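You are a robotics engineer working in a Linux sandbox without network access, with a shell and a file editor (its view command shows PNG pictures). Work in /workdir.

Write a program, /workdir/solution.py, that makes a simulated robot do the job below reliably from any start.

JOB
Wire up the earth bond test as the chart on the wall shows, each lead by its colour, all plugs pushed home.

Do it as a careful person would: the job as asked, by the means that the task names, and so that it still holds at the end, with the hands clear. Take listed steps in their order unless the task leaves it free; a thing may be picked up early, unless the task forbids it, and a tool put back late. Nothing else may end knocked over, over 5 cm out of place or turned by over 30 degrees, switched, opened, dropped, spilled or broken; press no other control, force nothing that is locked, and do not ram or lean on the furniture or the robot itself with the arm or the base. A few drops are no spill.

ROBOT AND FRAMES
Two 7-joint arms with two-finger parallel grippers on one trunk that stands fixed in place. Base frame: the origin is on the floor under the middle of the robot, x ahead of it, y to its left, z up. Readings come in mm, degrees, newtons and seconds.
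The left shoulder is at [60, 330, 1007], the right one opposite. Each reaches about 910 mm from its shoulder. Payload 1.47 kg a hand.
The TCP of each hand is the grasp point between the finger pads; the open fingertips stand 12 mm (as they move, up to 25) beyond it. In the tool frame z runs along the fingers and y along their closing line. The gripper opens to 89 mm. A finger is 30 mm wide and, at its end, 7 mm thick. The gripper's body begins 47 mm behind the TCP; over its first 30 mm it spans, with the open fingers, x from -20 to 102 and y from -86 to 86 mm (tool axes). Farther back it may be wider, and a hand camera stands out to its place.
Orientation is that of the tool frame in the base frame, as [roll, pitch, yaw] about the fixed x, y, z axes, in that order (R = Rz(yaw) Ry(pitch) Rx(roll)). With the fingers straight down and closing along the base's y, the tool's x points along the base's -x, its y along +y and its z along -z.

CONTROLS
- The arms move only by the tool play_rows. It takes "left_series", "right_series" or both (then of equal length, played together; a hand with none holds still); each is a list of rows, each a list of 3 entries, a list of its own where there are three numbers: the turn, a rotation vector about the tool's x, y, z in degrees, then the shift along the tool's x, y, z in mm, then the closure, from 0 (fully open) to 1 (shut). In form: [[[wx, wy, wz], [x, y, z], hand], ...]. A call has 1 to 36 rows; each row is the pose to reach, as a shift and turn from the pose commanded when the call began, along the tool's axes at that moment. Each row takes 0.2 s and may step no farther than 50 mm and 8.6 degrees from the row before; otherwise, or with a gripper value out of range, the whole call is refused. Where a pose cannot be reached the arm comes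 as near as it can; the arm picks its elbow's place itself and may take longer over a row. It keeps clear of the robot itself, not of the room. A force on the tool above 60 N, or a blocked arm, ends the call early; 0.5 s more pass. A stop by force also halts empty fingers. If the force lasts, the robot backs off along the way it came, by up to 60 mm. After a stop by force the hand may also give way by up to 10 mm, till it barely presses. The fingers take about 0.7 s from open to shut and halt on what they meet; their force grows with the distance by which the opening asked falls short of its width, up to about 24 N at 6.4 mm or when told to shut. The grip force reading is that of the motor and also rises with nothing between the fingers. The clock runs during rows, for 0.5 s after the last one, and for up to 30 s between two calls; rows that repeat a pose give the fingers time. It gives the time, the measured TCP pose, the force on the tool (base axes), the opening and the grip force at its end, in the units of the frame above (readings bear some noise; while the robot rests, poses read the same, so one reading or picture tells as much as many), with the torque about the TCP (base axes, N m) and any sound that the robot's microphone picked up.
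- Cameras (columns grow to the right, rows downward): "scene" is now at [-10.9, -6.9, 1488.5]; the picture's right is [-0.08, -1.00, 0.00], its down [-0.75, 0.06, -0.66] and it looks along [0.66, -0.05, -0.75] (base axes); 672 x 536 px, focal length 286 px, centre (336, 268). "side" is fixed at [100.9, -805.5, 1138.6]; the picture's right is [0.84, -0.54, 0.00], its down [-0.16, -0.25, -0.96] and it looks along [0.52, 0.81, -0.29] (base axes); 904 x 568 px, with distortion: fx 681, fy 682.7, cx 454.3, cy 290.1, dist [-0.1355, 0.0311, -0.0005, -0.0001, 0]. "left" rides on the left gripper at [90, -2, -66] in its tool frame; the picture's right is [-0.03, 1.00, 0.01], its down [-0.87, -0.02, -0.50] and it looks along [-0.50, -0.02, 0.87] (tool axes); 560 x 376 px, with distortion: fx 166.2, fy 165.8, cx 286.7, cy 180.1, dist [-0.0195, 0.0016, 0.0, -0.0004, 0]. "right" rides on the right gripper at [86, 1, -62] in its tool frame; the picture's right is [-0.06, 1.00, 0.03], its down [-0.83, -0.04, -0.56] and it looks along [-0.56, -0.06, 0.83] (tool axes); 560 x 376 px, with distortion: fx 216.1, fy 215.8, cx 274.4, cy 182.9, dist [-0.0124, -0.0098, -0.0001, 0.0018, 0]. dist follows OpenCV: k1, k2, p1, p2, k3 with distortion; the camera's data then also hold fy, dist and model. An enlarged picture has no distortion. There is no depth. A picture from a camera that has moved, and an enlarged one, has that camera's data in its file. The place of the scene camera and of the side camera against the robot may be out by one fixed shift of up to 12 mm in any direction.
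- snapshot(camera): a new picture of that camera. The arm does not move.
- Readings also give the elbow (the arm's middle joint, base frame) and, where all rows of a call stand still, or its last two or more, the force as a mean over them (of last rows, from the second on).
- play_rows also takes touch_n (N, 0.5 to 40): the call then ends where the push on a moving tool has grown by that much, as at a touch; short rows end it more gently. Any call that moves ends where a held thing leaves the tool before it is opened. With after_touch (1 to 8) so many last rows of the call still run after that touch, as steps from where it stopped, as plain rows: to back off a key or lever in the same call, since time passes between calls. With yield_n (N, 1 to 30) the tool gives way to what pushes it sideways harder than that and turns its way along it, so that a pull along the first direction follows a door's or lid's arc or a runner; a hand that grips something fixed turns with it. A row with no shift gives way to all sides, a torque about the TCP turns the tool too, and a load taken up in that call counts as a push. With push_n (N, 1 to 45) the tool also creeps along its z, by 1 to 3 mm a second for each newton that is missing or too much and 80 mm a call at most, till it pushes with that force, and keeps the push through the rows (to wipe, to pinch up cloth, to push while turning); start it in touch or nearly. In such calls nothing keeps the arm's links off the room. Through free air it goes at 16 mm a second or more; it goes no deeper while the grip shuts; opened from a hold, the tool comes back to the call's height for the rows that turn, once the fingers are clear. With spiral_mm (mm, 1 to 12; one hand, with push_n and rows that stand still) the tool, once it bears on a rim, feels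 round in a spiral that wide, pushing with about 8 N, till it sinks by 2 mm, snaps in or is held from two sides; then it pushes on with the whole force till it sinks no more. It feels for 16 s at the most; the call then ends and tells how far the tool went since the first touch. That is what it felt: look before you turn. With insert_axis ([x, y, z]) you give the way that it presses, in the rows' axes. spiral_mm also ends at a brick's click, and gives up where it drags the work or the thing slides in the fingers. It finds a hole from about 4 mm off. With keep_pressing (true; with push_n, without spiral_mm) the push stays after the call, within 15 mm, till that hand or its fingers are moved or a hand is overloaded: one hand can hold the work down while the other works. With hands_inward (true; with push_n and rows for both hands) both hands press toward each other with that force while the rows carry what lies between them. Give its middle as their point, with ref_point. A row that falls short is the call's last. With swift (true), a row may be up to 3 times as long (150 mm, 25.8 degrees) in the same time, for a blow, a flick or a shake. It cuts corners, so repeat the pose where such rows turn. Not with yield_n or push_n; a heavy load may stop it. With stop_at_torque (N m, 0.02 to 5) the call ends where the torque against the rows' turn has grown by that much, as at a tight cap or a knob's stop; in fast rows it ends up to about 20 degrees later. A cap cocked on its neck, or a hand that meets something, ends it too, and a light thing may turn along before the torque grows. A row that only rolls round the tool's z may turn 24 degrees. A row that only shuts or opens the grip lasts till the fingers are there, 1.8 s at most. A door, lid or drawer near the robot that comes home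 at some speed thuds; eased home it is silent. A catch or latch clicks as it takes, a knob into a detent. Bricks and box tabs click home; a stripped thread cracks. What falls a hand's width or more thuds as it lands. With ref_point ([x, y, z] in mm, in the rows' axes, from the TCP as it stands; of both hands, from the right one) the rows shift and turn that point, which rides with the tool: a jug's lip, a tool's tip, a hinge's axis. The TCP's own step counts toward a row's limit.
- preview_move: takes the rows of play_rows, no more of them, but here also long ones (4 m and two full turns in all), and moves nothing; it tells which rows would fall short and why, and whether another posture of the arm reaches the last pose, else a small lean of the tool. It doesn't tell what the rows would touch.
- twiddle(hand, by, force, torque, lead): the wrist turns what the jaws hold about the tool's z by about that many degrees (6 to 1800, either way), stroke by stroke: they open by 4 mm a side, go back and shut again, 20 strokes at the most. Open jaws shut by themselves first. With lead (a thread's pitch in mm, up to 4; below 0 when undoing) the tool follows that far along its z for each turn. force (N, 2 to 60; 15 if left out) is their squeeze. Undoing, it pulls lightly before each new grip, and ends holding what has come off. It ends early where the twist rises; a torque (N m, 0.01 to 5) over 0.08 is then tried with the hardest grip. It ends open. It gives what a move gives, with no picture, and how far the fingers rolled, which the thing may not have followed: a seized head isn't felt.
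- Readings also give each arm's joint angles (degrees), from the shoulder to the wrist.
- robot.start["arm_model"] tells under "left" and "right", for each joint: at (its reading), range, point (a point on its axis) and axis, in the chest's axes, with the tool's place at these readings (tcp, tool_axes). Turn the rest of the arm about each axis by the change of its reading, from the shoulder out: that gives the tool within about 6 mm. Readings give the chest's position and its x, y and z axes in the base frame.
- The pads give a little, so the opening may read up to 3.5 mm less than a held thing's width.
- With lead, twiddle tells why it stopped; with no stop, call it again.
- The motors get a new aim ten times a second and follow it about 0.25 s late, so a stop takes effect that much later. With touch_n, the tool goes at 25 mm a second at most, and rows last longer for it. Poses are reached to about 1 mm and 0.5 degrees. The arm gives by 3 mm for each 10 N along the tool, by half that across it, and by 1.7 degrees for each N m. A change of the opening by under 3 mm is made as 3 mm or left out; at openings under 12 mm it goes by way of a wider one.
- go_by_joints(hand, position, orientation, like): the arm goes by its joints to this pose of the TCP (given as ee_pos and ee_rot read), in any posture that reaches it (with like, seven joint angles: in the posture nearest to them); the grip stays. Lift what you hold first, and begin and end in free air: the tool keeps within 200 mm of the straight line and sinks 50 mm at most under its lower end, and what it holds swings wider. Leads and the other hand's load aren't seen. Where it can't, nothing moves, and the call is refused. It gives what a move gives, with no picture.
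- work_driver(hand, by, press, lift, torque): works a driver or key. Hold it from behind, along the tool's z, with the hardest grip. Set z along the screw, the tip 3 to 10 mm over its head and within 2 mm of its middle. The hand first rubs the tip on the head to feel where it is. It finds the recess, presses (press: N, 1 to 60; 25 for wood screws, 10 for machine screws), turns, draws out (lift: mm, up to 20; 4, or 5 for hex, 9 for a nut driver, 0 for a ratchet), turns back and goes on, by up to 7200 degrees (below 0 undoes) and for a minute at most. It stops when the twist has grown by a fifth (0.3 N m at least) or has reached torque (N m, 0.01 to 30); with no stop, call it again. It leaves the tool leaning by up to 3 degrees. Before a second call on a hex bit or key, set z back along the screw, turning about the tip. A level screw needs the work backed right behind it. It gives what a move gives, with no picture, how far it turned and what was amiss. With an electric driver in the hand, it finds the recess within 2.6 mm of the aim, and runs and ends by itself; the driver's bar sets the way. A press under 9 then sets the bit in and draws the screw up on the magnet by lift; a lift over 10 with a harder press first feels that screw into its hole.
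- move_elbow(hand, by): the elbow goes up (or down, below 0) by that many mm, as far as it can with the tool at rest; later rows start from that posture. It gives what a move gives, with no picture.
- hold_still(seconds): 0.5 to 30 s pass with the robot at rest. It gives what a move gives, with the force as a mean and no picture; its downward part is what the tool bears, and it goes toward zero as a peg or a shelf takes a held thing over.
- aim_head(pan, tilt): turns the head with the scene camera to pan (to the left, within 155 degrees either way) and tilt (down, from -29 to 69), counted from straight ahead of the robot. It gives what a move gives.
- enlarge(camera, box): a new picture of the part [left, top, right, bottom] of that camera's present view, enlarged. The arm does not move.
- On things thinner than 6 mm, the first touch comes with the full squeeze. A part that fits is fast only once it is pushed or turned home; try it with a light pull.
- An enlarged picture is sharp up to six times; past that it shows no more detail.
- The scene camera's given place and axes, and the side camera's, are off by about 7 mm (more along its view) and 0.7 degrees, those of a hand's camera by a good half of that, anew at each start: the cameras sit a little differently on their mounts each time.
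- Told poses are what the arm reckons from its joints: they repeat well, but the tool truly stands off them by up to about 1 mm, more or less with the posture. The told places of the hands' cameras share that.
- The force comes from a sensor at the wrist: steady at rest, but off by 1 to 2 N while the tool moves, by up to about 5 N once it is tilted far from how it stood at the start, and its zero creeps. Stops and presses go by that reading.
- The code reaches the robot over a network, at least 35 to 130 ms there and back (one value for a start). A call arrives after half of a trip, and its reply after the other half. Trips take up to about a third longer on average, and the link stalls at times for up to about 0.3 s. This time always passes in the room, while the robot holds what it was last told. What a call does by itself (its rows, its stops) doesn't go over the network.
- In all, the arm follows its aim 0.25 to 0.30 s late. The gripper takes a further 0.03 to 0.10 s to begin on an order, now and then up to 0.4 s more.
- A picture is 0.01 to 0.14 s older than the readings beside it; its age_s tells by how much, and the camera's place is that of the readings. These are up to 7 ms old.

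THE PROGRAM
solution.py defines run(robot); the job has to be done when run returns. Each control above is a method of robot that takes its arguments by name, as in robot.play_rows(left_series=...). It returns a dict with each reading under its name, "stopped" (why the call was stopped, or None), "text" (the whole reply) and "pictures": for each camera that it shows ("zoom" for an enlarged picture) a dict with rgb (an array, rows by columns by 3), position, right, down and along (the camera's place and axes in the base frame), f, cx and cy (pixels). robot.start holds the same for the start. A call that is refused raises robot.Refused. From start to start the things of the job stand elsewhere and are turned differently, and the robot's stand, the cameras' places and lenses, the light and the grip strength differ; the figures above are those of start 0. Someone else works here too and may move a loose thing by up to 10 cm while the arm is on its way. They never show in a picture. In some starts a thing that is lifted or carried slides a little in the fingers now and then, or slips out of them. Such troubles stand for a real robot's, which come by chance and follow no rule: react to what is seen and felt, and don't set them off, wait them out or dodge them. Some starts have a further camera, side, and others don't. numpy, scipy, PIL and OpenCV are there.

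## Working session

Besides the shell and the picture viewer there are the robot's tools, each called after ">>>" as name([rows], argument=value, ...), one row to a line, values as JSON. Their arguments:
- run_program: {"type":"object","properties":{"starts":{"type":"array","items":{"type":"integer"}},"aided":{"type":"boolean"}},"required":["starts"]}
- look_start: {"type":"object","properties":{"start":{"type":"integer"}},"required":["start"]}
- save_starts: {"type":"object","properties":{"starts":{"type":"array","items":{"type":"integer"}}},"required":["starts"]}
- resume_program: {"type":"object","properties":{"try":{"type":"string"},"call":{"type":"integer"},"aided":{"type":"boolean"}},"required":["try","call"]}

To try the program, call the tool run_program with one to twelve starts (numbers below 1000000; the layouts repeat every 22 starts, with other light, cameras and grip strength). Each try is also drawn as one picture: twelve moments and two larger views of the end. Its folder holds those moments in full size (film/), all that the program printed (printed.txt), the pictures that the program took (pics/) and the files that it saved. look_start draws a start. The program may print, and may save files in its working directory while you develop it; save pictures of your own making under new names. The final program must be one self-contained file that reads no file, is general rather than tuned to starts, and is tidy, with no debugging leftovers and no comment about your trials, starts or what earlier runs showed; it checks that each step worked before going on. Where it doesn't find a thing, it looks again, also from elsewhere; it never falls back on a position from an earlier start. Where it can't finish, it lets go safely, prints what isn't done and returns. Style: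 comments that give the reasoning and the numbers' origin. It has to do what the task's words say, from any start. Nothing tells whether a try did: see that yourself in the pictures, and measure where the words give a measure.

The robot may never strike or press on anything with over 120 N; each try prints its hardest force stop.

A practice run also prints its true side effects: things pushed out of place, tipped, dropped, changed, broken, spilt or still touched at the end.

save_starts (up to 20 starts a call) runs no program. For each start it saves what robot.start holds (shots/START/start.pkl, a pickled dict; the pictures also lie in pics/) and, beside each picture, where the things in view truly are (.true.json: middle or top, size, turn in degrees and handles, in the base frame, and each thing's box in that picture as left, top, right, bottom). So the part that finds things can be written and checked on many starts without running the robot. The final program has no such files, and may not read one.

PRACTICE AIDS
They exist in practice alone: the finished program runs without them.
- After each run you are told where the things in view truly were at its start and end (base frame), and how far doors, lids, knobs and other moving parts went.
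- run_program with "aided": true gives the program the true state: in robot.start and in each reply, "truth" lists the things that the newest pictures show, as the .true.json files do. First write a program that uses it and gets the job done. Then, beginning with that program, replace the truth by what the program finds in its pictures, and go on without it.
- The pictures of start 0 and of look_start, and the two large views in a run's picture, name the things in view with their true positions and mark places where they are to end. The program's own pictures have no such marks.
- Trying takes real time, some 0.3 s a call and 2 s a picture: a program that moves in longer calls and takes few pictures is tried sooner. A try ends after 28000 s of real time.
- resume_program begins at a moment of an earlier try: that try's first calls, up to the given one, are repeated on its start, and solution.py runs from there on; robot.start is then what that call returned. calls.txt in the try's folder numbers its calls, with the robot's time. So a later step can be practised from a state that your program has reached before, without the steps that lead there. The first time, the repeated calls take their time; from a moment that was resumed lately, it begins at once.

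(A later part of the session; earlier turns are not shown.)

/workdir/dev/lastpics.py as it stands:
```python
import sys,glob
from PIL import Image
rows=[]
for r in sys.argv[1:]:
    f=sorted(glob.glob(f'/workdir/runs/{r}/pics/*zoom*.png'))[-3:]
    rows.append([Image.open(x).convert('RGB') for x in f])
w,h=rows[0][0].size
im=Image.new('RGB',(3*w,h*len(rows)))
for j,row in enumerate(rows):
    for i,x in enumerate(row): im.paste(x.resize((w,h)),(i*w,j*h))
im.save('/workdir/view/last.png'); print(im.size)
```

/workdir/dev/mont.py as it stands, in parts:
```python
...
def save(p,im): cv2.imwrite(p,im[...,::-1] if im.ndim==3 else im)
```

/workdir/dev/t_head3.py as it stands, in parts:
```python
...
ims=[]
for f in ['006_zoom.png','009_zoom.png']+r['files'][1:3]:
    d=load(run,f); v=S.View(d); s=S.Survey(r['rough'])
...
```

>>> run_program(starts=[3311,3312,3313,3314,3315,3316,3317,3318,3319,3320,3321])

```text
start 3311: the program ran to its end; ended at 863 s after 431 calls; force stops 0; side effects: none; picture: runs/035_start3311/film.png
truly, at the start (base frame, mm): green lead middle [532.0, 479.0, 741.0]; green plug middle [632.0, 431.0, 744.0], turned -141.0 degrees; green plug middle [586.0, 399.0, 744.0], turned -114.0 degrees; red lead middle [480.0, 260.0, 741.0]; red plug middle [560.0, 279.0, 744.0], turned -110.0 degrees; red plug middle [600.0, 229.0, 744.0], turned -86.0 degrees; black lead middle [546.0, 88.0, 741.0]; black plug middle [655.0, 144.0, 744.0], turned -73.0 degrees; black plug middle [575.0, 155.0, 744.0], turned -61.0 degrees; yellow lead middle [390.0, -50.0, 739.0]; yellow plug middle [463.0, 27.0, 744.0], turned -97.0 degrees; yellow plug middle [523.0, -86.0, 744.0], turned -90.0 degrees; blue lead middle [558.0, -298.0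, 741.0]; blue plug middle [640.0, -275.0, 744.0], turned -143.0 degrees; blue plug middle [672.0, -380.0, 744.0], turned -107.0 degrees
truly, at the end (base frame, mm): green lead middle [578.0, 220.0, 757.0]; green plug middle [683.0, 295.0, 781.0], turned -94.0 degrees; green plug middle [673.0, 130.0, 781.0], turned -94.0 degrees; red lead middle [579.0, 159.0, 757.0]; red plug middle [681.0, 255.0, 781.0], turned -94.0 degrees; red plug middle [668.0, 50.0, 781.0], turned -94.0 degrees; black lead middle [575.0, 99.0, 756.0]; black plug middle [678.0, 215.0, 781.0], turned -93.0 degrees; black plug middle [666.0, 11.0, 781.0], turned -94.0 degrees; yellow lead middle [566.0, -13.0, 756.0]; yellow plug middle [671.0, 90.0, 781.0], turned -93.0 degrees; yellow plug middle [658.0, -114.0, 781.0], turned -94.0 degrees; blue lead middle [554.0, -96.0, 757.0]; blue plug middle [663.0, -30.0, 781.0], turned -94.0 degrees; blue plug middle [655.0, -154.0, 781.0], turned -93.0 degrees; round brush middle [441.0, -542.0, 789.0], turned -112.0 degrees
All five leads are plugged in as the chart shows.

start 3312: the program ran to its end; ended at 893 s after 502 calls; force stops 0; side effects: none; picture: runs/035_start3312/film.png
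truly, at the start (base frame, mm): green lead middle [570.0, 324.0, 745.0]; green plug middle [618.0, 399.0, 748.0], turned -90.0 degrees; green plug middle [718.0, 332.0, 748.0], turned -56.0 degrees; red lead middle [459.0, 180.0, 745.0]; red plug middle [568.0, 236.0, 748.0], turned -87.0 degrees; red plug middle [547.0, 177.0, 748.0], turned -51.0 degrees; black lead middle [480.0, -16.0, 746.0]; black plug middle [539.0, 56.0, 748.0], turned -71.0 degrees; black plug middle [593.0, -2.0, 748.0], turned -83.0 degrees; yellow lead middle [485.0, -93.0, 745.0]; yellow plug middle [597.0, -34.0, 748.0], turned -70.0 degrees; yellow plug middle [579.0, -114.0, 748.0], turned -75.0 degrees; blue lead middle [484.0, -297.0, 745.0]; blue plug middle [576.0, -233.0, 748.0], turned -57.0 degrees; blue plug middle [588.0, -325.0, 748.0], turned -73.0 degrees
truly, at the end (base frame, mm): green lead middle [551.0, 148.0, 762.0]; green plug middle [649.0, 237.0, 785.0], turned -85.0 degrees; green plug middle [664.0, 73.0, 785.0], turned -85.0 degrees; red lead middle [564.0, 86.0, 762.0]; red plug middle [653.0, 197.0, 785.0], turned -85.0 degrees; red plug middle [671.0, -7.0, 785.0], turned -85.0 degrees; black lead middle [567.0, 50.0, 762.0]; black plug middle [656.0, 157.0, 785.0], turned -85.0 degrees; black plug middle [673.0, -47.0, 785.0], turned -85.0 degrees; yellow lead middle [584.0, -88.0, 763.0]; yellow plug middle [667.0, 33.0, 785.0], turned -85.0 degrees; yellow plug middle [686.0, -171.0, 785.0], turned -85.0 degrees; blue lead middle [585.0, -144.0, 762.0]; blue plug middle [678.0, -87.0, 785.0], turned -85.0 degrees; blue plug middle [689.0, -211.0, 785.0], turned -85.0 degrees; round brush middle [557.0, -672.0, 792.0], turned -128.0 degrees
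Trying again: the lead is caught.
Trying again: the lead is caught.
All five leads are plugged in as the chart shows.

start 3313: the program ran to its end; ended at 962 s after 532 calls; force stops 0; side effects: none; picture: runs/035_start3313/film.png
truly, at the start (base frame, mm): green lead middle [482.0, 325.0, 736.0]; green plug middle [596.0, 364.0, 739.0], turned -94.0 degrees; green plug middle [577.0, 310.0, 739.0], turned -77.0 degrees; red lead middle [451.0, 181.0, 736.0]; red plug middle [488.0, 301.0, 739.0], turned -54.0 degrees; red plug middle [581.0, 196.0, 739.0], turned -51.0 degrees; black lead middle [464.0, 13.0, 735.0]; black plug middle [530.0, 64.0, 739.0], turned -56.0 degrees; black plug middle [595.0, 34.0, 739.0], turned -48.0 degrees; yellow lead middle [453.0, -120.0, 736.0]; yellow plug middle [573.0, -72.0, 739.0], turned -68.0 degrees; yellow plug middle [541.0, -131.0, 739.0], turned -78.0 degrees; blue lead middle [545.0, -224.0, 735.0]; blue plug middle [646.0, -159.0, 739.0], turned -92.0 degrees; blue plug middle [625.0, -202.0, 739.0], turned -66.0 degrees
truly, at the end (base frame, mm): green lead middle [533.0, 173.0, 756.0]; green plug middle [626.0, 275.0, 776.0], turned -84.0 degrees; green plug middle [642.0, 111.0, 776.0], turned -84.0 degrees; red lead middle [574.0, 151.0, 763.0]; red plug middle [630.0, 235.0, 776.0], turned -84.0 degrees; red plug middle [650.0, 32.0, 776.0], turned -85.0 degrees; black lead middle [558.0, 116.0, 757.0]; black plug middle [633.0, 196.0, 776.0], turned -84.0 degrees; black plug middle [654.0, -8.0, 776.0], turned -84.0 degrees; yellow lead middle [559.0, -48.0, 753.0]; yellow plug middle [646.0, 71.0, 776.0], turned -84.0 degrees; yellow plug middle [666.0, -133.0, 776.0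], turned -85.0 degrees; blue lead middle [569.0, -146.0, 753.0]; blue plug middle [658.0, -48.0, 776.0], turned -84.0 degrees; blue plug middle [671.0, -172.0, 776.0], turned -84.0 degrees; round brush middle [479.0, -602.0, 782.0], turned -51.0 degrees
All five leads are plugged in as the chart shows.

start 3314: the program ran to its end; ended at 1036 s after 544 calls; force stops 0; side effects: none; picture: runs/035_start3314/film.png
truly, at the start (base frame, mm): green lead middle [526.0, 584.0, 746.0]; green plug middle [641.0, 600.0, 750.0], turned -80.0 degrees; green plug middle [612.0, 532.0, 750.0], turned -112.0 degrees; red lead middle [395.0, 216.0, 747.0]; red plug middle [488.0, 300.0, 750.0], turned -68.0 degrees; red plug middle [495.0, 200.0, 750.0], turned -64.0 degrees; black lead middle [468.0, 217.0, 746.0]; black plug middle [598.0, 222.0, 750.0], turned -88.0 degrees; black plug middle [517.0, 126.0, 750.0], turned -153.0 degrees; yellow lead middle [471.0, -19.0, 746.0]; yellow plug middle [599.0, 64.0, 750.0], turned -55.0 degrees; yellow plug middle [550.0, -92.0, 750.0], turned -104.0 degrees; blue lead middle [596.0, -322.0, 746.0]; blue plug middle [637.0, -231.0, 750.0], turned -56.0 degrees; blue plug middle [717.0, -280.0, 750.0], turned -38.0 degrees
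truly, at the end (base frame, mm): green lead middle [517.0, 266.0, 762.0]; green plug middle [605.0, 371.0, 787.0], turned -84.0 degrees; green plug middle [621.0, 207.0, 787.0], turned -85.0 degrees; red lead middle [563.0, 177.0, 772.0]; red plug middle [609.0, 331.0, 787.0], turned -84.0 degrees; red plug middle [629.0, 127.0, 786.0], turned -85.0 degrees; black lead middle [524.0, 189.0, 762.0]; black plug middle [613.0, 292.0, 786.0], turned -84.0 degrees; black plug middle [633.0, 88.0, 787.0], turned -85.0 degrees; yellow lead middle [537.0, 51.0, 761.0]; yellow plug middle [625.0, 167.0, 786.0], turned -84.0 degrees; yellow plug middle [644.0, -37.0, 787.0], turned -85.0 degrees; blue lead middle [539.0, -14.0, 763.0]; blue plug middle [636.0, 48.0, 786.0], turned -84.0 degrees; blue plug middle [648.0, -77.0, 787.0], turned -85.0 degrees; round brush middle [517.0, -488.0, 797.0], turned -93.0 degrees
Trying again: the lead is caught.
All five leads are plugged in as the chart shows.

start 3315: the program ran to its end; ended at 847 s after 469 calls; force stops 0; side effects: none; picture: runs/035_start3315/film.png
truly, at the start (base frame, mm): green lead middle [406.0, 421.0, 749.0]; green plug middle [516.0, 407.0, 754.0], turned -108.0 degrees; green plug middle [494.0, 375.0, 754.0], turned -105.0 degrees; red lead middle [525.0, 202.0, 750.0]; red plug middle [613.0, 254.0, 754.0], turned -59.0 degrees; red plug middle [630.0, 185.0, 754.0], turned -107.0 degrees; black lead middle [561.0, 17.0, 750.0]; black plug middle [681.0, 32.0, 754.0], turned -96.0 degrees; black plug middle [648.0, -55.0, 754.0], turned -114.0 degrees; yellow lead middle [437.0, -15.0, 749.0]; yellow plug middle [543.0, 28.0, 754.0], turned -77.0 degrees; yellow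 plug middle [542.0, -66.0, 754.0], turned -95.0 degrees; blue lead middle [603.0, -271.0, 750.0]; blue plug middle [678.0, -202.0, 754.0], turned -75.0 degrees; blue plug middle [734.0, -291.0, 754.0], turned -88.0 degrees
truly, at the end (base frame, mm): green lead middle [585.0, 245.0, 766.0]; green plug middle [680.0, 334.0, 791.0], turned -86.0 degrees; green plug middle [692.0, 170.0, 791.0], turned -86.0 degrees; red lead middle [597.0, 183.0, 764.0]; red plug middle [683.0, 294.0, 791.0], turned -86.0 degrees; red plug middle [698.0, 90.0, 790.0], turned -86.0 degrees; black lead middle [596.0, 143.0, 765.0]; black plug middle [686.0, 254.0, 791.0], turned -86.0 degrees; black plug middle [701.0, 50.0, 790.0], turned -86.0 degrees; yellow lead middle [605.0, 20.0, 766.0]; yellow plug middle [695.0, 130.0, 790.0], turned -86.0 degrees; yellow plug middle [709.0, -75.0, 791.0], turned -86.0 degrees; blue lead middle [605.0, -53.0, 766.0]; blue plug middle [703.0, 10.0, 790.0], turned -86.0 degrees; blue plug middle [712.0, -115.0, 791.0], turned -86.0 degrees; round brush middle [509.0, -595.0, 803.0], turned -76.0 degrees
All five leads are plugged in as the chart shows.

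start 3316: the program ran to its end; ended at 958 s after 478 calls; force stops 0; side effects: none; picture: runs/035_start3316/film.png
truly, at the start (base frame, mm): green lead middle [587.0, 445.0, 733.0]; green plug middle [693.0, 522.0, 737.0], turned -70.0 degrees; green plug middle [690.0, 412.0, 737.0], turned -67.0 degrees; red lead middle [445.0, 263.0, 733.0]; red plug middle [534.0, 243.0, 737.0], turned -117.0 degrees; red plug middle [549.0, 225.0, 737.0], turned -97.0 degrees; black lead middle [473.0, -15.0, 733.0]; black plug middle [586.0, 38.0, 737.0], turned -73.0 degrees; black plug middle [565.0, -18.0, 737.0], turned -74.0 degrees; yellow lead middle [472.0, -178.0, 733.0]; yellow plug middle [585.0, -146.0, 737.0], turned -82.0 degrees; yellow plug middle [572.0, -241.0, 737.0], turned -110.0 degrees; blue lead middle [431.0, -165.0, 735.0]; blue plug middle [479.0, -173.0, 737.0], turned -167.0 degrees; blue plug middle [524.0, -287.0, 737.0], turned -156.0 degrees
truly, at the end (base frame, mm): green lead middle [532.0, 232.0, 749.0]; green plug middle [638.0, 301.0, 773.0], turned -93.0 degrees; green plug middle [629.0, 137.0, 774.0], turned -93.0 degrees; red lead middle [535.0, 164.0, 750.0]; red plug middle [636.0, 261.0, 774.0], turned -93.0 degrees; red plug middle [625.0, 57.0, 774.0], turned -93.0 degrees; black lead middle [532.0, 131.0, 747.0]; black plug middle [634.0, 221.0, 774.0], turned -93.0 degrees; black plug middle [623.0, 17.0, 774.0], turned -94.0 degrees; yellow lead middle [523.0, 0.0, 751.0]; yellow plug middle [626.0, 97.0, 774.0], turned -93.0 degrees; yellow plug middle [616.0, -108.0, 774.0], turned -93.0 degrees; blue lead middle [514.0, -94.0, 751.0]; blue plug middle [620.0, -23.0, 774.0], turned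 -93.0 degrees; blue plug middle [614.0, -148.0, 774.0], turned -93.0 degrees; round brush middle [354.0, -631.0, 783.0], turned -59.0 degrees
Trying again: something is under the fingers.
All five leads are plugged in as the chart shows.

start 3317: the program ran to its end; ended at 1002 s after 548 calls; force stops 0; side effects: none; picture: runs/035_start3317/film.png
truly, at the start (base frame, mm): green lead middle [390.0, 363.0, 735.0]; green plug middle [447.0, 409.0, 738.0], turned -79.0 degrees; green plug middle [533.0, 379.0, 738.0], turned -86.0 degrees; red lead middle [473.0, 300.0, 734.0]; red plug middle [592.0, 236.0, 738.0], turned -99.0 degrees; red plug middle [518.0, 289.0, 738.0], turned -87.0 degrees; black lead middle [460.0, 148.0, 734.0]; black plug middle [549.0, 198.0, 738.0], turned -79.0 degrees; black plug middle [580.0, 98.0, 738.0], turned -105.0 degrees; yellow lead middle [404.0, -20.0, 735.0]; yellow plug middle [497.0, 48.0, 738.0], turned -45.0 degrees; yellow plug middle [510.0, -38.0, 738.0], turned -86.0 degrees; blue lead middle [561.0, -225.0, 734.0]; blue plug middle [638.0, -165.0, 738.0], turned -83.0 degrees; blue plug middle [685.0, -228.0, 738.0], turned -84.0 degrees
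truly, at the end (base frame, mm): green lead middle [501.0, 291.0, 750.0]; green plug middle [595.0, 381.0, 775.0], turned -85.0 degrees; green plug middle [610.0, 217.0, 775.0], turned -85.0 degrees; red lead middle [513.0, 233.0, 750.0]; red plug middle [599.0, 341.0, 775.0], turned -85.0 degrees; red plug middle [617.0, 137.0, 774.0], turned -85.0 degrees; black lead middle [514.0, 197.0, 749.0]; black plug middle [602.0, 301.0, 775.0], turned -85.0 degrees; black plug middle [620.0, 97.0, 774.0], turned -85.0 degrees; yellow lead middle [527.0, 70.0, 750.0]; yellow plug middle [613.0, 177.0, 774.0], turned -85.0 degrees; yellow plug middle [631.0, -27.0, 775.0], turned -85.0 degrees; blue lead middle [527.0, -16.0, 750.0]; blue plug middle [624.0, 57.0, 774.0], turned -85.0 degrees; blue plug middle [635.0, -68.0, 775.0], turned -85.0 degrees; round brush middle [460.0, -543.0, 782.0], turned -28.0 degrees
Trying again: the fingers shut to 0.0 mm.
Trying again: the fingers shut to 0.0 mm.
Trying again: the fingers shut to 0.0 mm.
Trying again: no plug was felt in the socket.
All five leads are plugged in as the chart shows.

start 3318: the program ran to its end; ended at 727 s after 411 calls; force stops 0; side effects: none; picture: runs/035_start3318/film.png
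truly, at the start (base frame, mm): green lead middle [427.0, 324.0, 740.0]; green plug middle [497.0, 389.0, 743.0], turned -26.0 degrees; green plug middle [529.0, 341.0, 743.0], turned -71.0 degrees; red lead middle [483.0, 264.0, 739.0]; red plug middle [566.0, 199.0, 743.0], turned -135.0 degrees; red plug middle [541.0, 183.0, 743.0], turned -123.0 degrees; black lead middle [432.0, 58.0, 739.0]; black plug middle [508.0, 152.0, 743.0], turned -36.0 degrees; black plug middle [520.0, 91.0, 743.0], turned -46.0 degrees; yellow lead middle [419.0, -142.0, 739.0]; yellow plug middle [478.0, -39.0, 743.0], turned -34.0 degrees; yellow plug middle [518.0, -109.0, 743.0], turned -42.0 degrees; blue lead middle [475.0, -245.0, 739.0]; blue plug middle [612.0, -267.0, 743.0], turned -123.0 degrees; blue plug middle [497.0, -346.0, 743.0], turned -137.0 degrees
truly, at the end (base frame, mm): green lead middle [500.0, 217.0, 756.0]; green plug middle [599.0, 295.0, 780.0], turned -90.0 degrees; green plug middle [600.0, 130.0, 780.0], turned -90.0 degrees; red lead middle [503.0, 140.0, 756.0]; red plug middle [599.0, 255.0, 780.0], turned -90.0 degrees; red plug middle [600.0, 50.0, 780.0], turned -90.0 degrees; black lead middle [504.0, 121.0, 756.0]; black plug middle [599.0, 215.0, 779.0], turned -90.0 degrees; black plug middle [600.0, 10.0, 779.0], turned -90.0 degrees; yellow lead middle [505.0, -7.0, 755.0]; yellow plug middle [600.0, 90.0, 779.0], turned -90.0 degrees; yellow plug middle [600.0, -115.0, 780.0], turned -90.0 degrees; blue lead middle [502.0, -96.0, 755.0]; blue plug middle [600.0, -30.0, 780.0], turned -90.0 degrees; blue plug middle [600.0, -155.0, 780.0], turned -90.0 degrees; round brush middle [453.0, -609.0, 793.0], turned -53.0 degrees
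All five leads are plugged in as the chart shows.

start 3319: the program ran to its end; ended at 759 s after 417 calls; force stops 0; side effects: none; picture: runs/035_start3319/film.png
truly, at the start (base frame, mm): green lead middle [570.0, 295.0, 747.0]; green plug middle [631.0, 365.0, 751.0], turned -51.0 degrees; green plug middle [678.0, 342.0, 751.0], turned -57.0 degrees; red lead middle [420.0, 196.0, 747.0]; red plug middle [530.0, 219.0, 751.0], turned -100.0 degrees; red plug middle [513.0, 111.0, 751.0], turned -123.0 degrees; black lead middle [442.0, 21.0, 747.0]; black plug middle [514.0, 56.0, 751.0], turned -126.0 degrees; black plug middle [565.0, -9.0, 751.0], turned -89.0 degrees; yellow lead middle [408.0, -106.0, 747.0]; yellow plug middle [534.0, -147.0, 751.0], turned -116.0 degrees; yellow plug middle [445.0, -201.0, 751.0], turned -135.0 degrees; blue lead middle [434.0, -337.0, 747.0]; blue plug middle [525.0, -330.0, 751.0], turned -137.0 degrees; blue plug middle [517.0, -458.0, 751.0], turned -141.0 degrees
truly, at the end (base frame, mm): green lead middle [497.0, 101.0, 763.0]; green plug middle [603.0, 175.0, 787.0], turned -94.0 degrees; green plug middle [591.0, 10.0, 788.0], turned -94.0 degrees; red lead middle [496.0, 40.0, 764.0]; red plug middle [600.0, 135.0, 788.0], turned -94.0 degrees; red plug middle [585.0, -70.0, 788.0], turned -94.0 degrees; black lead middle [493.0, -8.0, 763.0]; black plug middle [597.0, 95.0, 788.0], turned -94.0 degrees; black plug middle [582.0, -109.0, 788.0], turned -94.0 degrees; yellow lead middle [484.0, -124.0, 763.0]; yellow plug middle [588.0, -30.0, 788.0], turned -94.0 degrees; yellow plug middle [573.0, -234.0, 788.0], turned -94.0 degrees; blue lead middle [472.0, -214.0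, 764.0]; blue plug middle [580.0, -149.0, 788.0], turned -94.0 degrees; blue plug middle [571.0, -274.0, 788.0], turned -94.0 degrees; cleaner bottle middle [450.0, -653.0, 800.0], turned -93.0 degrees
All five leads are plugged in as the chart shows.

start 3320: the program ran to its end; ended at 1120 s after 604 calls; force stops 0; side effects: none; picture: runs/035_start3320/film.png
truly, at the start (base frame, mm): green lead middle [404.0, 314.0, 737.0]; green plug middle [454.0, 436.0, 741.0], turned -50.0 degrees; green plug middle [527.0, 323.0, 741.0], turned -52.0 degrees; red lead middle [373.0, 160.0, 740.0]; red plug middle [490.0, 144.0, 741.0], turned -84.0 degrees; red plug middle [450.0, 172.0, 741.0], turned -83.0 degrees; black lead middle [427.0, 98.0, 738.0]; black plug middle [552.0, 60.0, 741.0], turned -120.0 degrees; black plug middle [511.0, 58.0, 741.0], turned -106.0 degrees; yellow lead middle [385.0, -6.0, 737.0]; yellow plug middle [512.0, 14.0, 741.0], turned -87.0 degrees; yellow plug middle [456.0, -47.0, 741.0], turned -88.0 degrees; blue lead middle [345.0, -240.0, 736.0]; blue plug middle [463.0, -160.0, 741.0], turned -59.0 degrees; blue plug middle [424.0, -267.0, 741.0], turned -79.0 degrees
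truly, at the end (base frame, mm): green lead middle [509.0, 236.0, 753.0]; green plug middle [600.0, 342.0, 778.0], turned -88.0 degrees; green plug middle [605.0, 177.0, 778.0], turned -88.0 degrees; red lead middle [515.0, 221.0, 755.0]; red plug middle [602.0, 302.0, 778.0], turned -83.0 degrees; red plug middle [608.0, 98.0, 778.0], turned -88.0 degrees; black lead middle [508.0, 155.0, 758.0]; black plug middle [609.0, 58.0, 778.0], turned 92.0 degrees; black plug middle [603.0, 262.0, 778.0], turned 92.0 degrees; yellow lead middle [515.0, 31.0, 756.0]; yellow plug middle [607.0, 137.0, 778.0], turned -88.0 degrees; yellow plug middle [613.0, -67.0, 778.0], turned -88.0 degrees; blue lead middle [512.0, -49.0, 754.0]; blue plug middle [611.0, 18.0, 778.0], turned -88.0 degrees; blue plug middle [615.0, -107.0, 778.0], turned -88.0 degrees; round brush middle [438.0, -498.0, 787.0], turned -145.0 degrees
Trying again: no plug was felt in the socket.
All five leads are plugged in as the chart shows.

start 3321: the program ran to its end; ended at 693 s after 384 calls; force stops 0; side effects: none; picture: runs/035_start3321/film.png
truly, at the start (base frame, mm): green lead middle [511.0, 313.0, 751.0]; green plug middle [578.0, 392.0, 754.0], turned -76.0 degrees; green plug middle [647.0, 298.0, 754.0], turned -83.0 degrees; red lead middle [443.0, 49.0, 751.0]; red plug middle [557.0, 132.0, 754.0], turned -69.0 degrees; red plug middle [530.0, 37.0, 754.0], turned -47.0 degrees; black lead middle [435.0, -118.0, 751.0]; black plug middle [499.0, -31.0, 754.0], turned -51.0 degrees; black plug middle [534.0, -74.0, 754.0], turned -51.0 degrees; yellow lead middle [453.0, -194.0, 753.0]; yellow plug middle [560.0, -185.0, 754.0], turned -111.0 degrees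; yellow plug middle [550.0, -215.0, 754.0], turned -81.0 degrees; blue lead middle [525.0, -435.0, 751.0]; blue plug middle [629.0, -476.0, 754.0], turned -128.0 degrees; blue plug middle [605.0, -483.0, 754.0], turned -110.0 degrees; cleaner bottle middle [532.0, -669.0, 801.0], turned -129.0 degrees
truly, at the end (base frame, mm): green lead middle [513.0, 71.0, 768.0]; green plug middle [613.0, 162.0, 791.0], turned -88.0 degrees; green plug middle [617.0, -3.0, 791.0], turned -89.0 degrees; red lead middle [517.0, 18.0, 766.0]; red plug middle [614.0, 122.0, 792.0], turned -89.0 degrees; red plug middle [619.0, -83.0, 791.0], turned -89.0 degrees; black lead middle [519.0, -22.0, 768.0]; black plug middle [615.0, 82.0, 791.0], turned -88.0 degrees; black plug middle [620.0, -123.0, 791.0], turned -89.0 degrees; yellow lead middle [522.0, -148.0, 768.0]; yellow plug middle [618.0, -43.0, 791.0], turned -88.0 degrees; yellow plug middle [623.0, -248.0, 791.0], turned -89.0 degrees; blue lead middle [519.0, -232.0, 767.0]; blue plug middle [621.0, -163.0, 791.0], turned -89.0 degrees; blue plug middle [623.0, -288.0, 791.0], turned -89.0 degrees; round brush middle [465.0, -724.0, 798.0], turned -33.0 degrees
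All five leads are plugged in as the chart shows.
```

```bash
cd /workdir; python3 - <<'EOF'
import numpy as np
# true plug middles at the end, order: green E,1; red +,3; black -,4; yellow 2,HI; blue 5,LO
D={3300:"682 163 680 -2 682 123 680 -82 681 83 680 -122 681 -42 680 -247 680 -162 679 -287",
3301:"649 228 666 64 653 189 674 -15 657 148 679 -55 670 24 692 -179 683 -95 696 -219",
3302:"603 335 613 170 606 295 617 91 608 255 620 51 615 130 627 -74 622 11 629 -114",
3303:"594 228 604 64 596 188 608 -16 599 148 610 -56 606 24 618 -181 613 -96 620 -221",
3304:"571 365 580 201 573 325 584 121 575 285 587 81 582 161 593 -44 589 41 595 -84",
3305:"610 232 597 68 607 193 591 -12 604 153 588 -51 594 28 578 -176 585 -92 575 -216",
3306:"656 218 664 53 658 178 668 -27 660 138 670 -67 666 13 675 -192 671 -107 677 -232",
3307:"623 142 611 -22 620 102 606 -102 617 62 603 -142 609 -62 594 -267 600 -182 592 -307",
3308:"620 329 624 164 621 289 626 84 622 249 627 44 625 124 631 -81 628 4 632 -121",
3309:"659 357 674 192 663 317 682 113 666 277 686 73 678 152 698 -52 689 33 701 -91",
3310:"677 419 697 255 682 379 706 175 687 339 710 136 701 215 725 12 715 96 729 -28",
3311:"683 295 673 130 681 255 668 50 678 215 666 11 671 90 658 -114 663 -30 655 -154",
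3312:"649 237 664 73 653 197 671 -7 656 157 673 -47 667 33 686 -171 678 -87 689 -211",
3313:"626 275 642 111 630 235 650 32 633 196 654 -8 646 71 666 -133 658 -48 671 -172",
3314:"605 371 621 207 609 331 629 127 613 292 633 88 625 167 644 -37 636 48 648 -77",
3315:"680 334 692 170 683 294 698 90 686 254 701 50 695 130 709 -75 703 10 712 -115",
3316:"638 301 629 137 636 261 625 57 634 221 623 17 626 97 616 -108 620 -23 614 -148",
3317:"595 381 610 217 599 341 617 137 602 301 620 97 613 177 631 -27 624 57 635 -68",
3318:"599 295 600 130 599 255 600 50 599 215 600 10 600 90 600 -115 600 -30 600 -155",
3319:"603 175 591 10 600 135 585 -70 597 95 582 -109 588 -30 573 -234 580 -149 571 -274",
3320:"600 342 605 177 602 302 608 98 603 262 609 58 607 137 613 -67 611 18 615 -107",
3321:"613 162 617 -3 614 122 619 -83 615 82 620 -123 618 -43 623 -248 621 -163 623 -288"}
off=np.array([245,80,205,0,165,-40,40,-165,-80,-205.])
for k,v in D.items():
    p=np.array(v.split(),float).reshape(10,2); c=p-p.mean(0); u=np.linalg.svd(c)[2]; a=c@u[0]; a*=np.sign(a[0])
    print(k,'off line %.1f'%np.abs(c@u[1]).max(),'off socket %.1f'%np.abs(a-(off-off.mean())).max(),end=' | ')
EOF
python3 dev/lastpics.py 035_start3317 035_start3320 035_start3312 034_start3303
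```

```text
3300 off line 0.8 off socket 0.0 | 3301 off line 0.4 off socket 0.7 | 3302 off line 0.4 off socket 0.5 | 3303 off line 0.5 off socket 0.5 | 3304 off line 0.6 off socket 0.5 | 3305 off line 0.3 off socket 0.6 | 3306 off line 0.5 off socket 0.2 | 3307 off line 0.4 off socket 0.4 | 3308 off line 0.4 off socket 0.1 | 3309 off line 0.5 off socket 0.5 | 3310 off line 0.5 off socket 0.5 | 3311 off line 0.5 off socket 0.6 | 3312 off line 1.3 off socket 0.3 | 3313 off line 0.6 off socket 0.5 | 3314 off line 0.6 off socket 0.5 | 3315 off line 0.5 off socket 0.4 | 3316 off line 1.0 off socket 0.5 | 3317 off line 0.3 off socket 0.7 | 3318 off line 0.4 off socket 0.0 | 3319 off line 0.5 off socket 0.5 | 3320 off line 0.5 off socket 0.5 | 3321 off line 0.7 off socket 0.1 | (1680, 1500)
```

View /workdir/view/last.png

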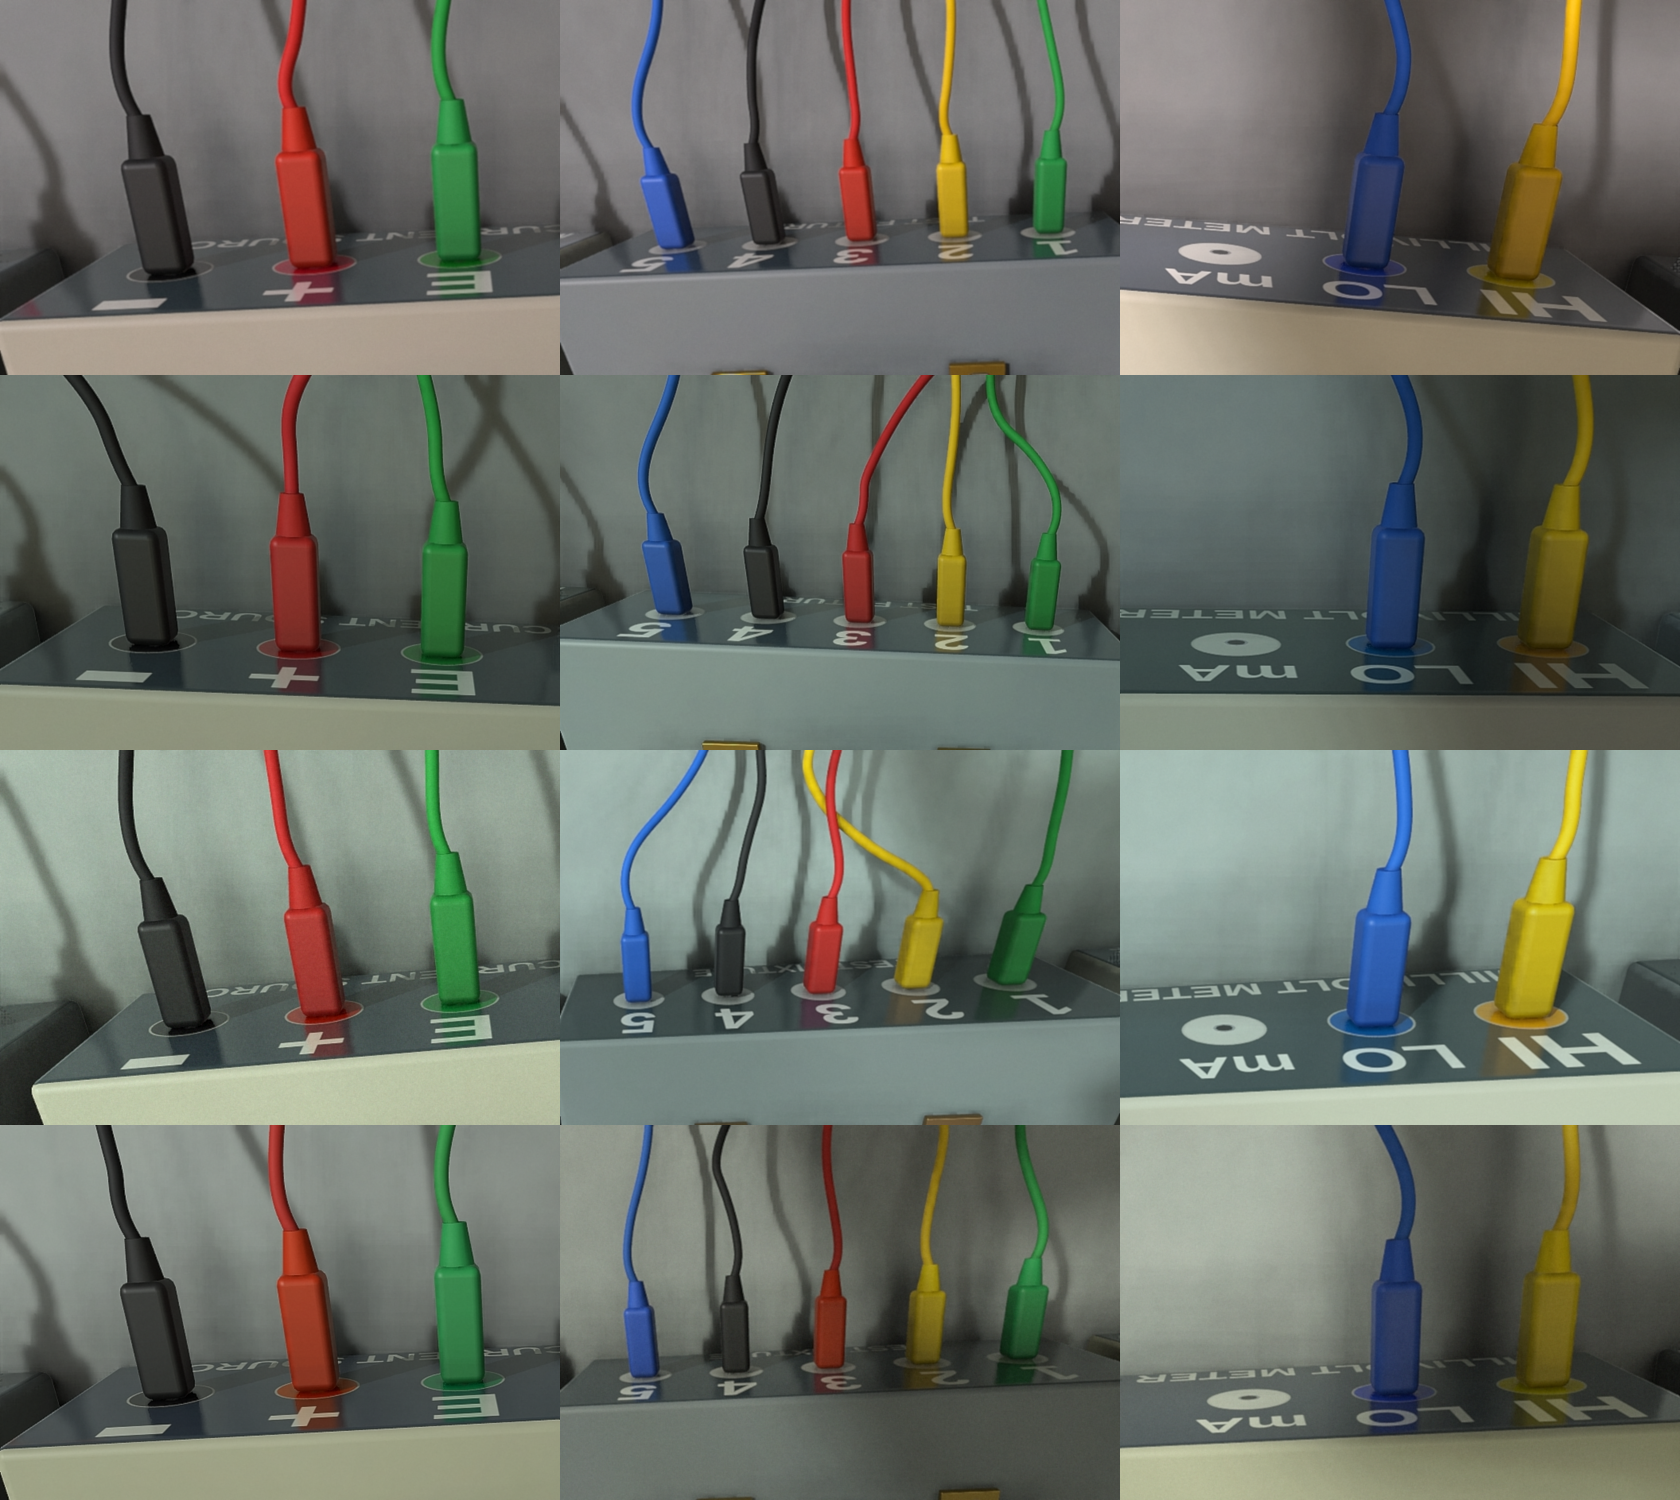

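View /workdir/runs/035_start3317/film.png

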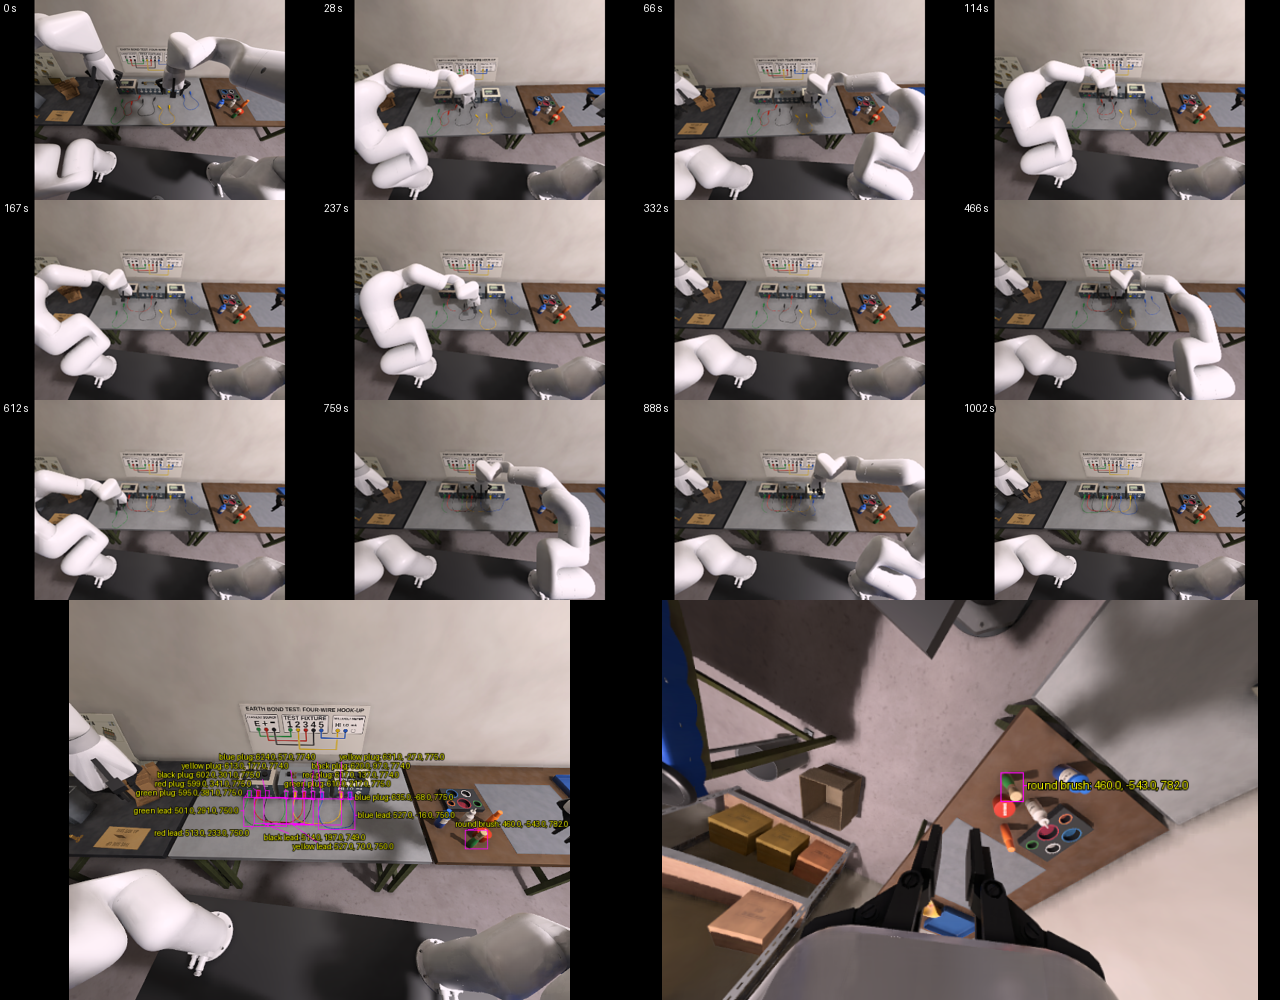

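```bash
cd /workdir/dev; export OMP_NUM_THREADS=1 OPENBLAS_NUM_THREADS=1; sed -i 's/Pool(4)/Pool(2)/' replay_all.py; time python3 replay_all.py 034 035 | cut -c10-; cd ..; for s in 035_start3312 035_start3317 035_start3320; do ls runs/$s/pics/*.png | sed 's/.*\///; s/_zoom.png//' | tail -n +30 | tr '\n' ' '; echo; done
```

```text
3300 n35 0.08/0.41 n42 0.12/0.34 [ 0.5 -0.   1.4] | -0.2 -0.2 -0.5 | -0.8 -0.2 -0.2 -0.2 -0.5 | -0.5 -0.2 
3301 n37 0.10/0.21 n40 0.14/0.31 [0.8 0.1 0.6] | 0.0 0.0 0.0 | 0.0 0.2 0.0 0.0 0.0 | 0.0 0.0 
3302 n39 0.13/0.35 n37 0.10/0.27 [0.4 0.3 0.5] | 0.2 -0.5 -0.5 | -0.8 -0.8 -0.8 -0.2 -0.8 | -0.2 -0.2 
3303 n36 0.13/0.38 n43 0.12/0.23 [-0.5 -0.4 -0.6] | 0.8 0.2 -0.2 | -0.5 -0.2 -0.2 -0.2 0.0 | 0.2 0.5 
3304 n37 0.10/0.39 n38 0.13/0.40 [0.2 0.3 0.1] | 0.5 -0.5 -0.2 | 0.0 0.2 0.0 0.2 0.2 | 0.2 0.0 
3305 n36 0.29/1.22 n43 0.13/0.31 [-0.3 -0.2  0.6] | 0.8 0.0 0.0 | -0.8 -0.2 -0.8 -0.8 -0.8 | -0.2 -0.2 
3306 n42 0.11/0.28 n41 0.26/0.78 [ 0.3  1.5 -0.2] | 1.5 0.8 0.8 | -0.8 -1.0 -1.0 -0.5 -0.8 | -0.2 -0.8 
3307 n37 0.15/0.35 n41 0.15/0.34 [-0.3  0.3  0.2] | 0.2 0.2 0.2 | -0.2 0.2 0.0 0.2 0.0 | 0.8 0.8 
3308 n40 0.13/0.24 n38 0.16/0.53 [ 0.3  0.  -0.7] | 1.0 0.8 0.5 | -0.2 0.0 0.0 0.0 0.0 | -0.5 -0.5 
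3309 n45 0.12/0.40 n38 0.10/0.22 [-0.8 -0.5 -1.2] | 0.8 0.0 0.0 | -0.2 0.0 0.0 0.0 0.0 | 0.0 0.0 
3310 n45 0.18/0.40 n30 0.09/0.25 [ 0.5 -0.2  0.2] | 1.0 0.0 0.5 | 0.0 0.0 0.0 0.5 -0.2 | -0.2 -0.8 
3311 n44 0.16/0.53 n36 0.13/0.38 [ 0.1  1.3 -0.2] | 1.0 1.0 0.2 | 0.0 0.5 0.2 0.2 0.0 | -0.5 -0.5 
3312 n38 0.09/0.30 n40 0.17/0.54 [-0.7  0.1 -0.8] | -0.2 0.5 -0.2 | 0.5 0.0 0.5 -0.5 0.2 | 1.0 1.0 
3313 n42 0.10/0.37 n39 0.12/0.22 [-0.1  0.3  0.3] | 1.2 0.2 -0.2 | -0.2 -0.2 -0.5 -0.2 -0.2 | 0.2 0.2 
3314 n42 0.09/0.27 n39 0.18/0.51 [ 0.5 -0.6  0.3] | 0.5 -0.8 -0.5 | -0.8 -0.5 -0.5 -0.2 -0.8 | -0.2 0.0 
3315 n41 0.18/0.38 n39 0.22/0.54 [ 1.7 -0.6 -2.6] | 2.0 1.2 1.0 | 0.8 1.0 0.5 0.5 0.5 | -1.2 -1.5 
3316 n37 0.17/0.60 n36 0.11/0.22 [-0.3 -0.8 -0.6] | 1.2 0.5 0.8 | 0.2 -0.2 0.2 0.2 0.2 | 0.0 0.0 
3317 n40 0.32/0.74 n42 0.08/0.42 [-1.3 -0.1 -0.2] | 0.5 -0.2 0.2 | -0.5 -0.5 -0.2 -0.5 -0.5 | 0.2 0.0 
3318 n36 0.12/0.24 n40 0.16/0.30 [0.2 0.1 0.5] | 0.8 -0.2 0.0 | -0.2 -0.2 0.0 -0.2 -0.2 | -0.2 -0.2 
3319 n43 0.12/0.35 n40 0.13/0.28 [1.3 0.1 0.5] | 0.8 1.0 0.2 | 0.0 0.0 -0.2 -0.2 -0.2 | -0.2 0.0 
3320 n39 0.12/0.36 n38 0.23/0.65 [-0.1 -1.5 -0.7] | 0.5 0.5 0.5 | 0.0 0.0 0.2 0.2 0.0 | 0.0 0.2 
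3321 n38 0.18/0.46 n42 0.23/0.69 [-1.2 -0.1  0.2] | 1.5 0.8 0.8 | 0.2 0.5 0.2 0.5 0.5 | 0.5 -0.2 
063 064 065 069 104 105 109 145 146 150 168 169 172 192 193 196 230 231 235 251 252 256 272 273 277 309 310 313 343 344 347 377 378 381 413 414 418 449 450 453 470 471 474 507 508 511 540 541 544 548 552 
065 066 067 071 104 105 109 139 140 144 159 160 163 180 181 185 198 199 203 217 218 221 237 238 242 271 272 275 278 308 309 313 340 341 345 373 374 377 405 406 409 436 437 440 469 470 473 490 491 494 534 535 538 554 555 558 589 590 593 598 602 
064 065 066 070 106 107 111 143 144 148 167 168 171 255 256 285 286 290 307 308 312 329 330 334 362 363 367 385 386 389 405 406 409 425 426 429 445 446 449 478 479 482 512 513 516 547 548 552 582 583 586 615 616 619 648 649 652 656 660 
real	1m50.155s
user	3m24.334s
sys	0m11.486s
```

```bash
cd /workdir; python3 -c "
from PIL import Image
names=[['139','144','159','163'],['180','185','198','203'],['217','221','237','242']]
w,h=470,375
m=Image.new('RGB',(4*w,3*h))
for j,r in enumerate(names):
  for i,n in enumerate(r):
    im=Image.open(f'runs/035_start3317/pics/{n}_zoom.png'); im.thumbnail((w,h)); m.paste(im,(i*w,j*h))
m.save('view/h3317.png')"
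```

```text
(no output)
```

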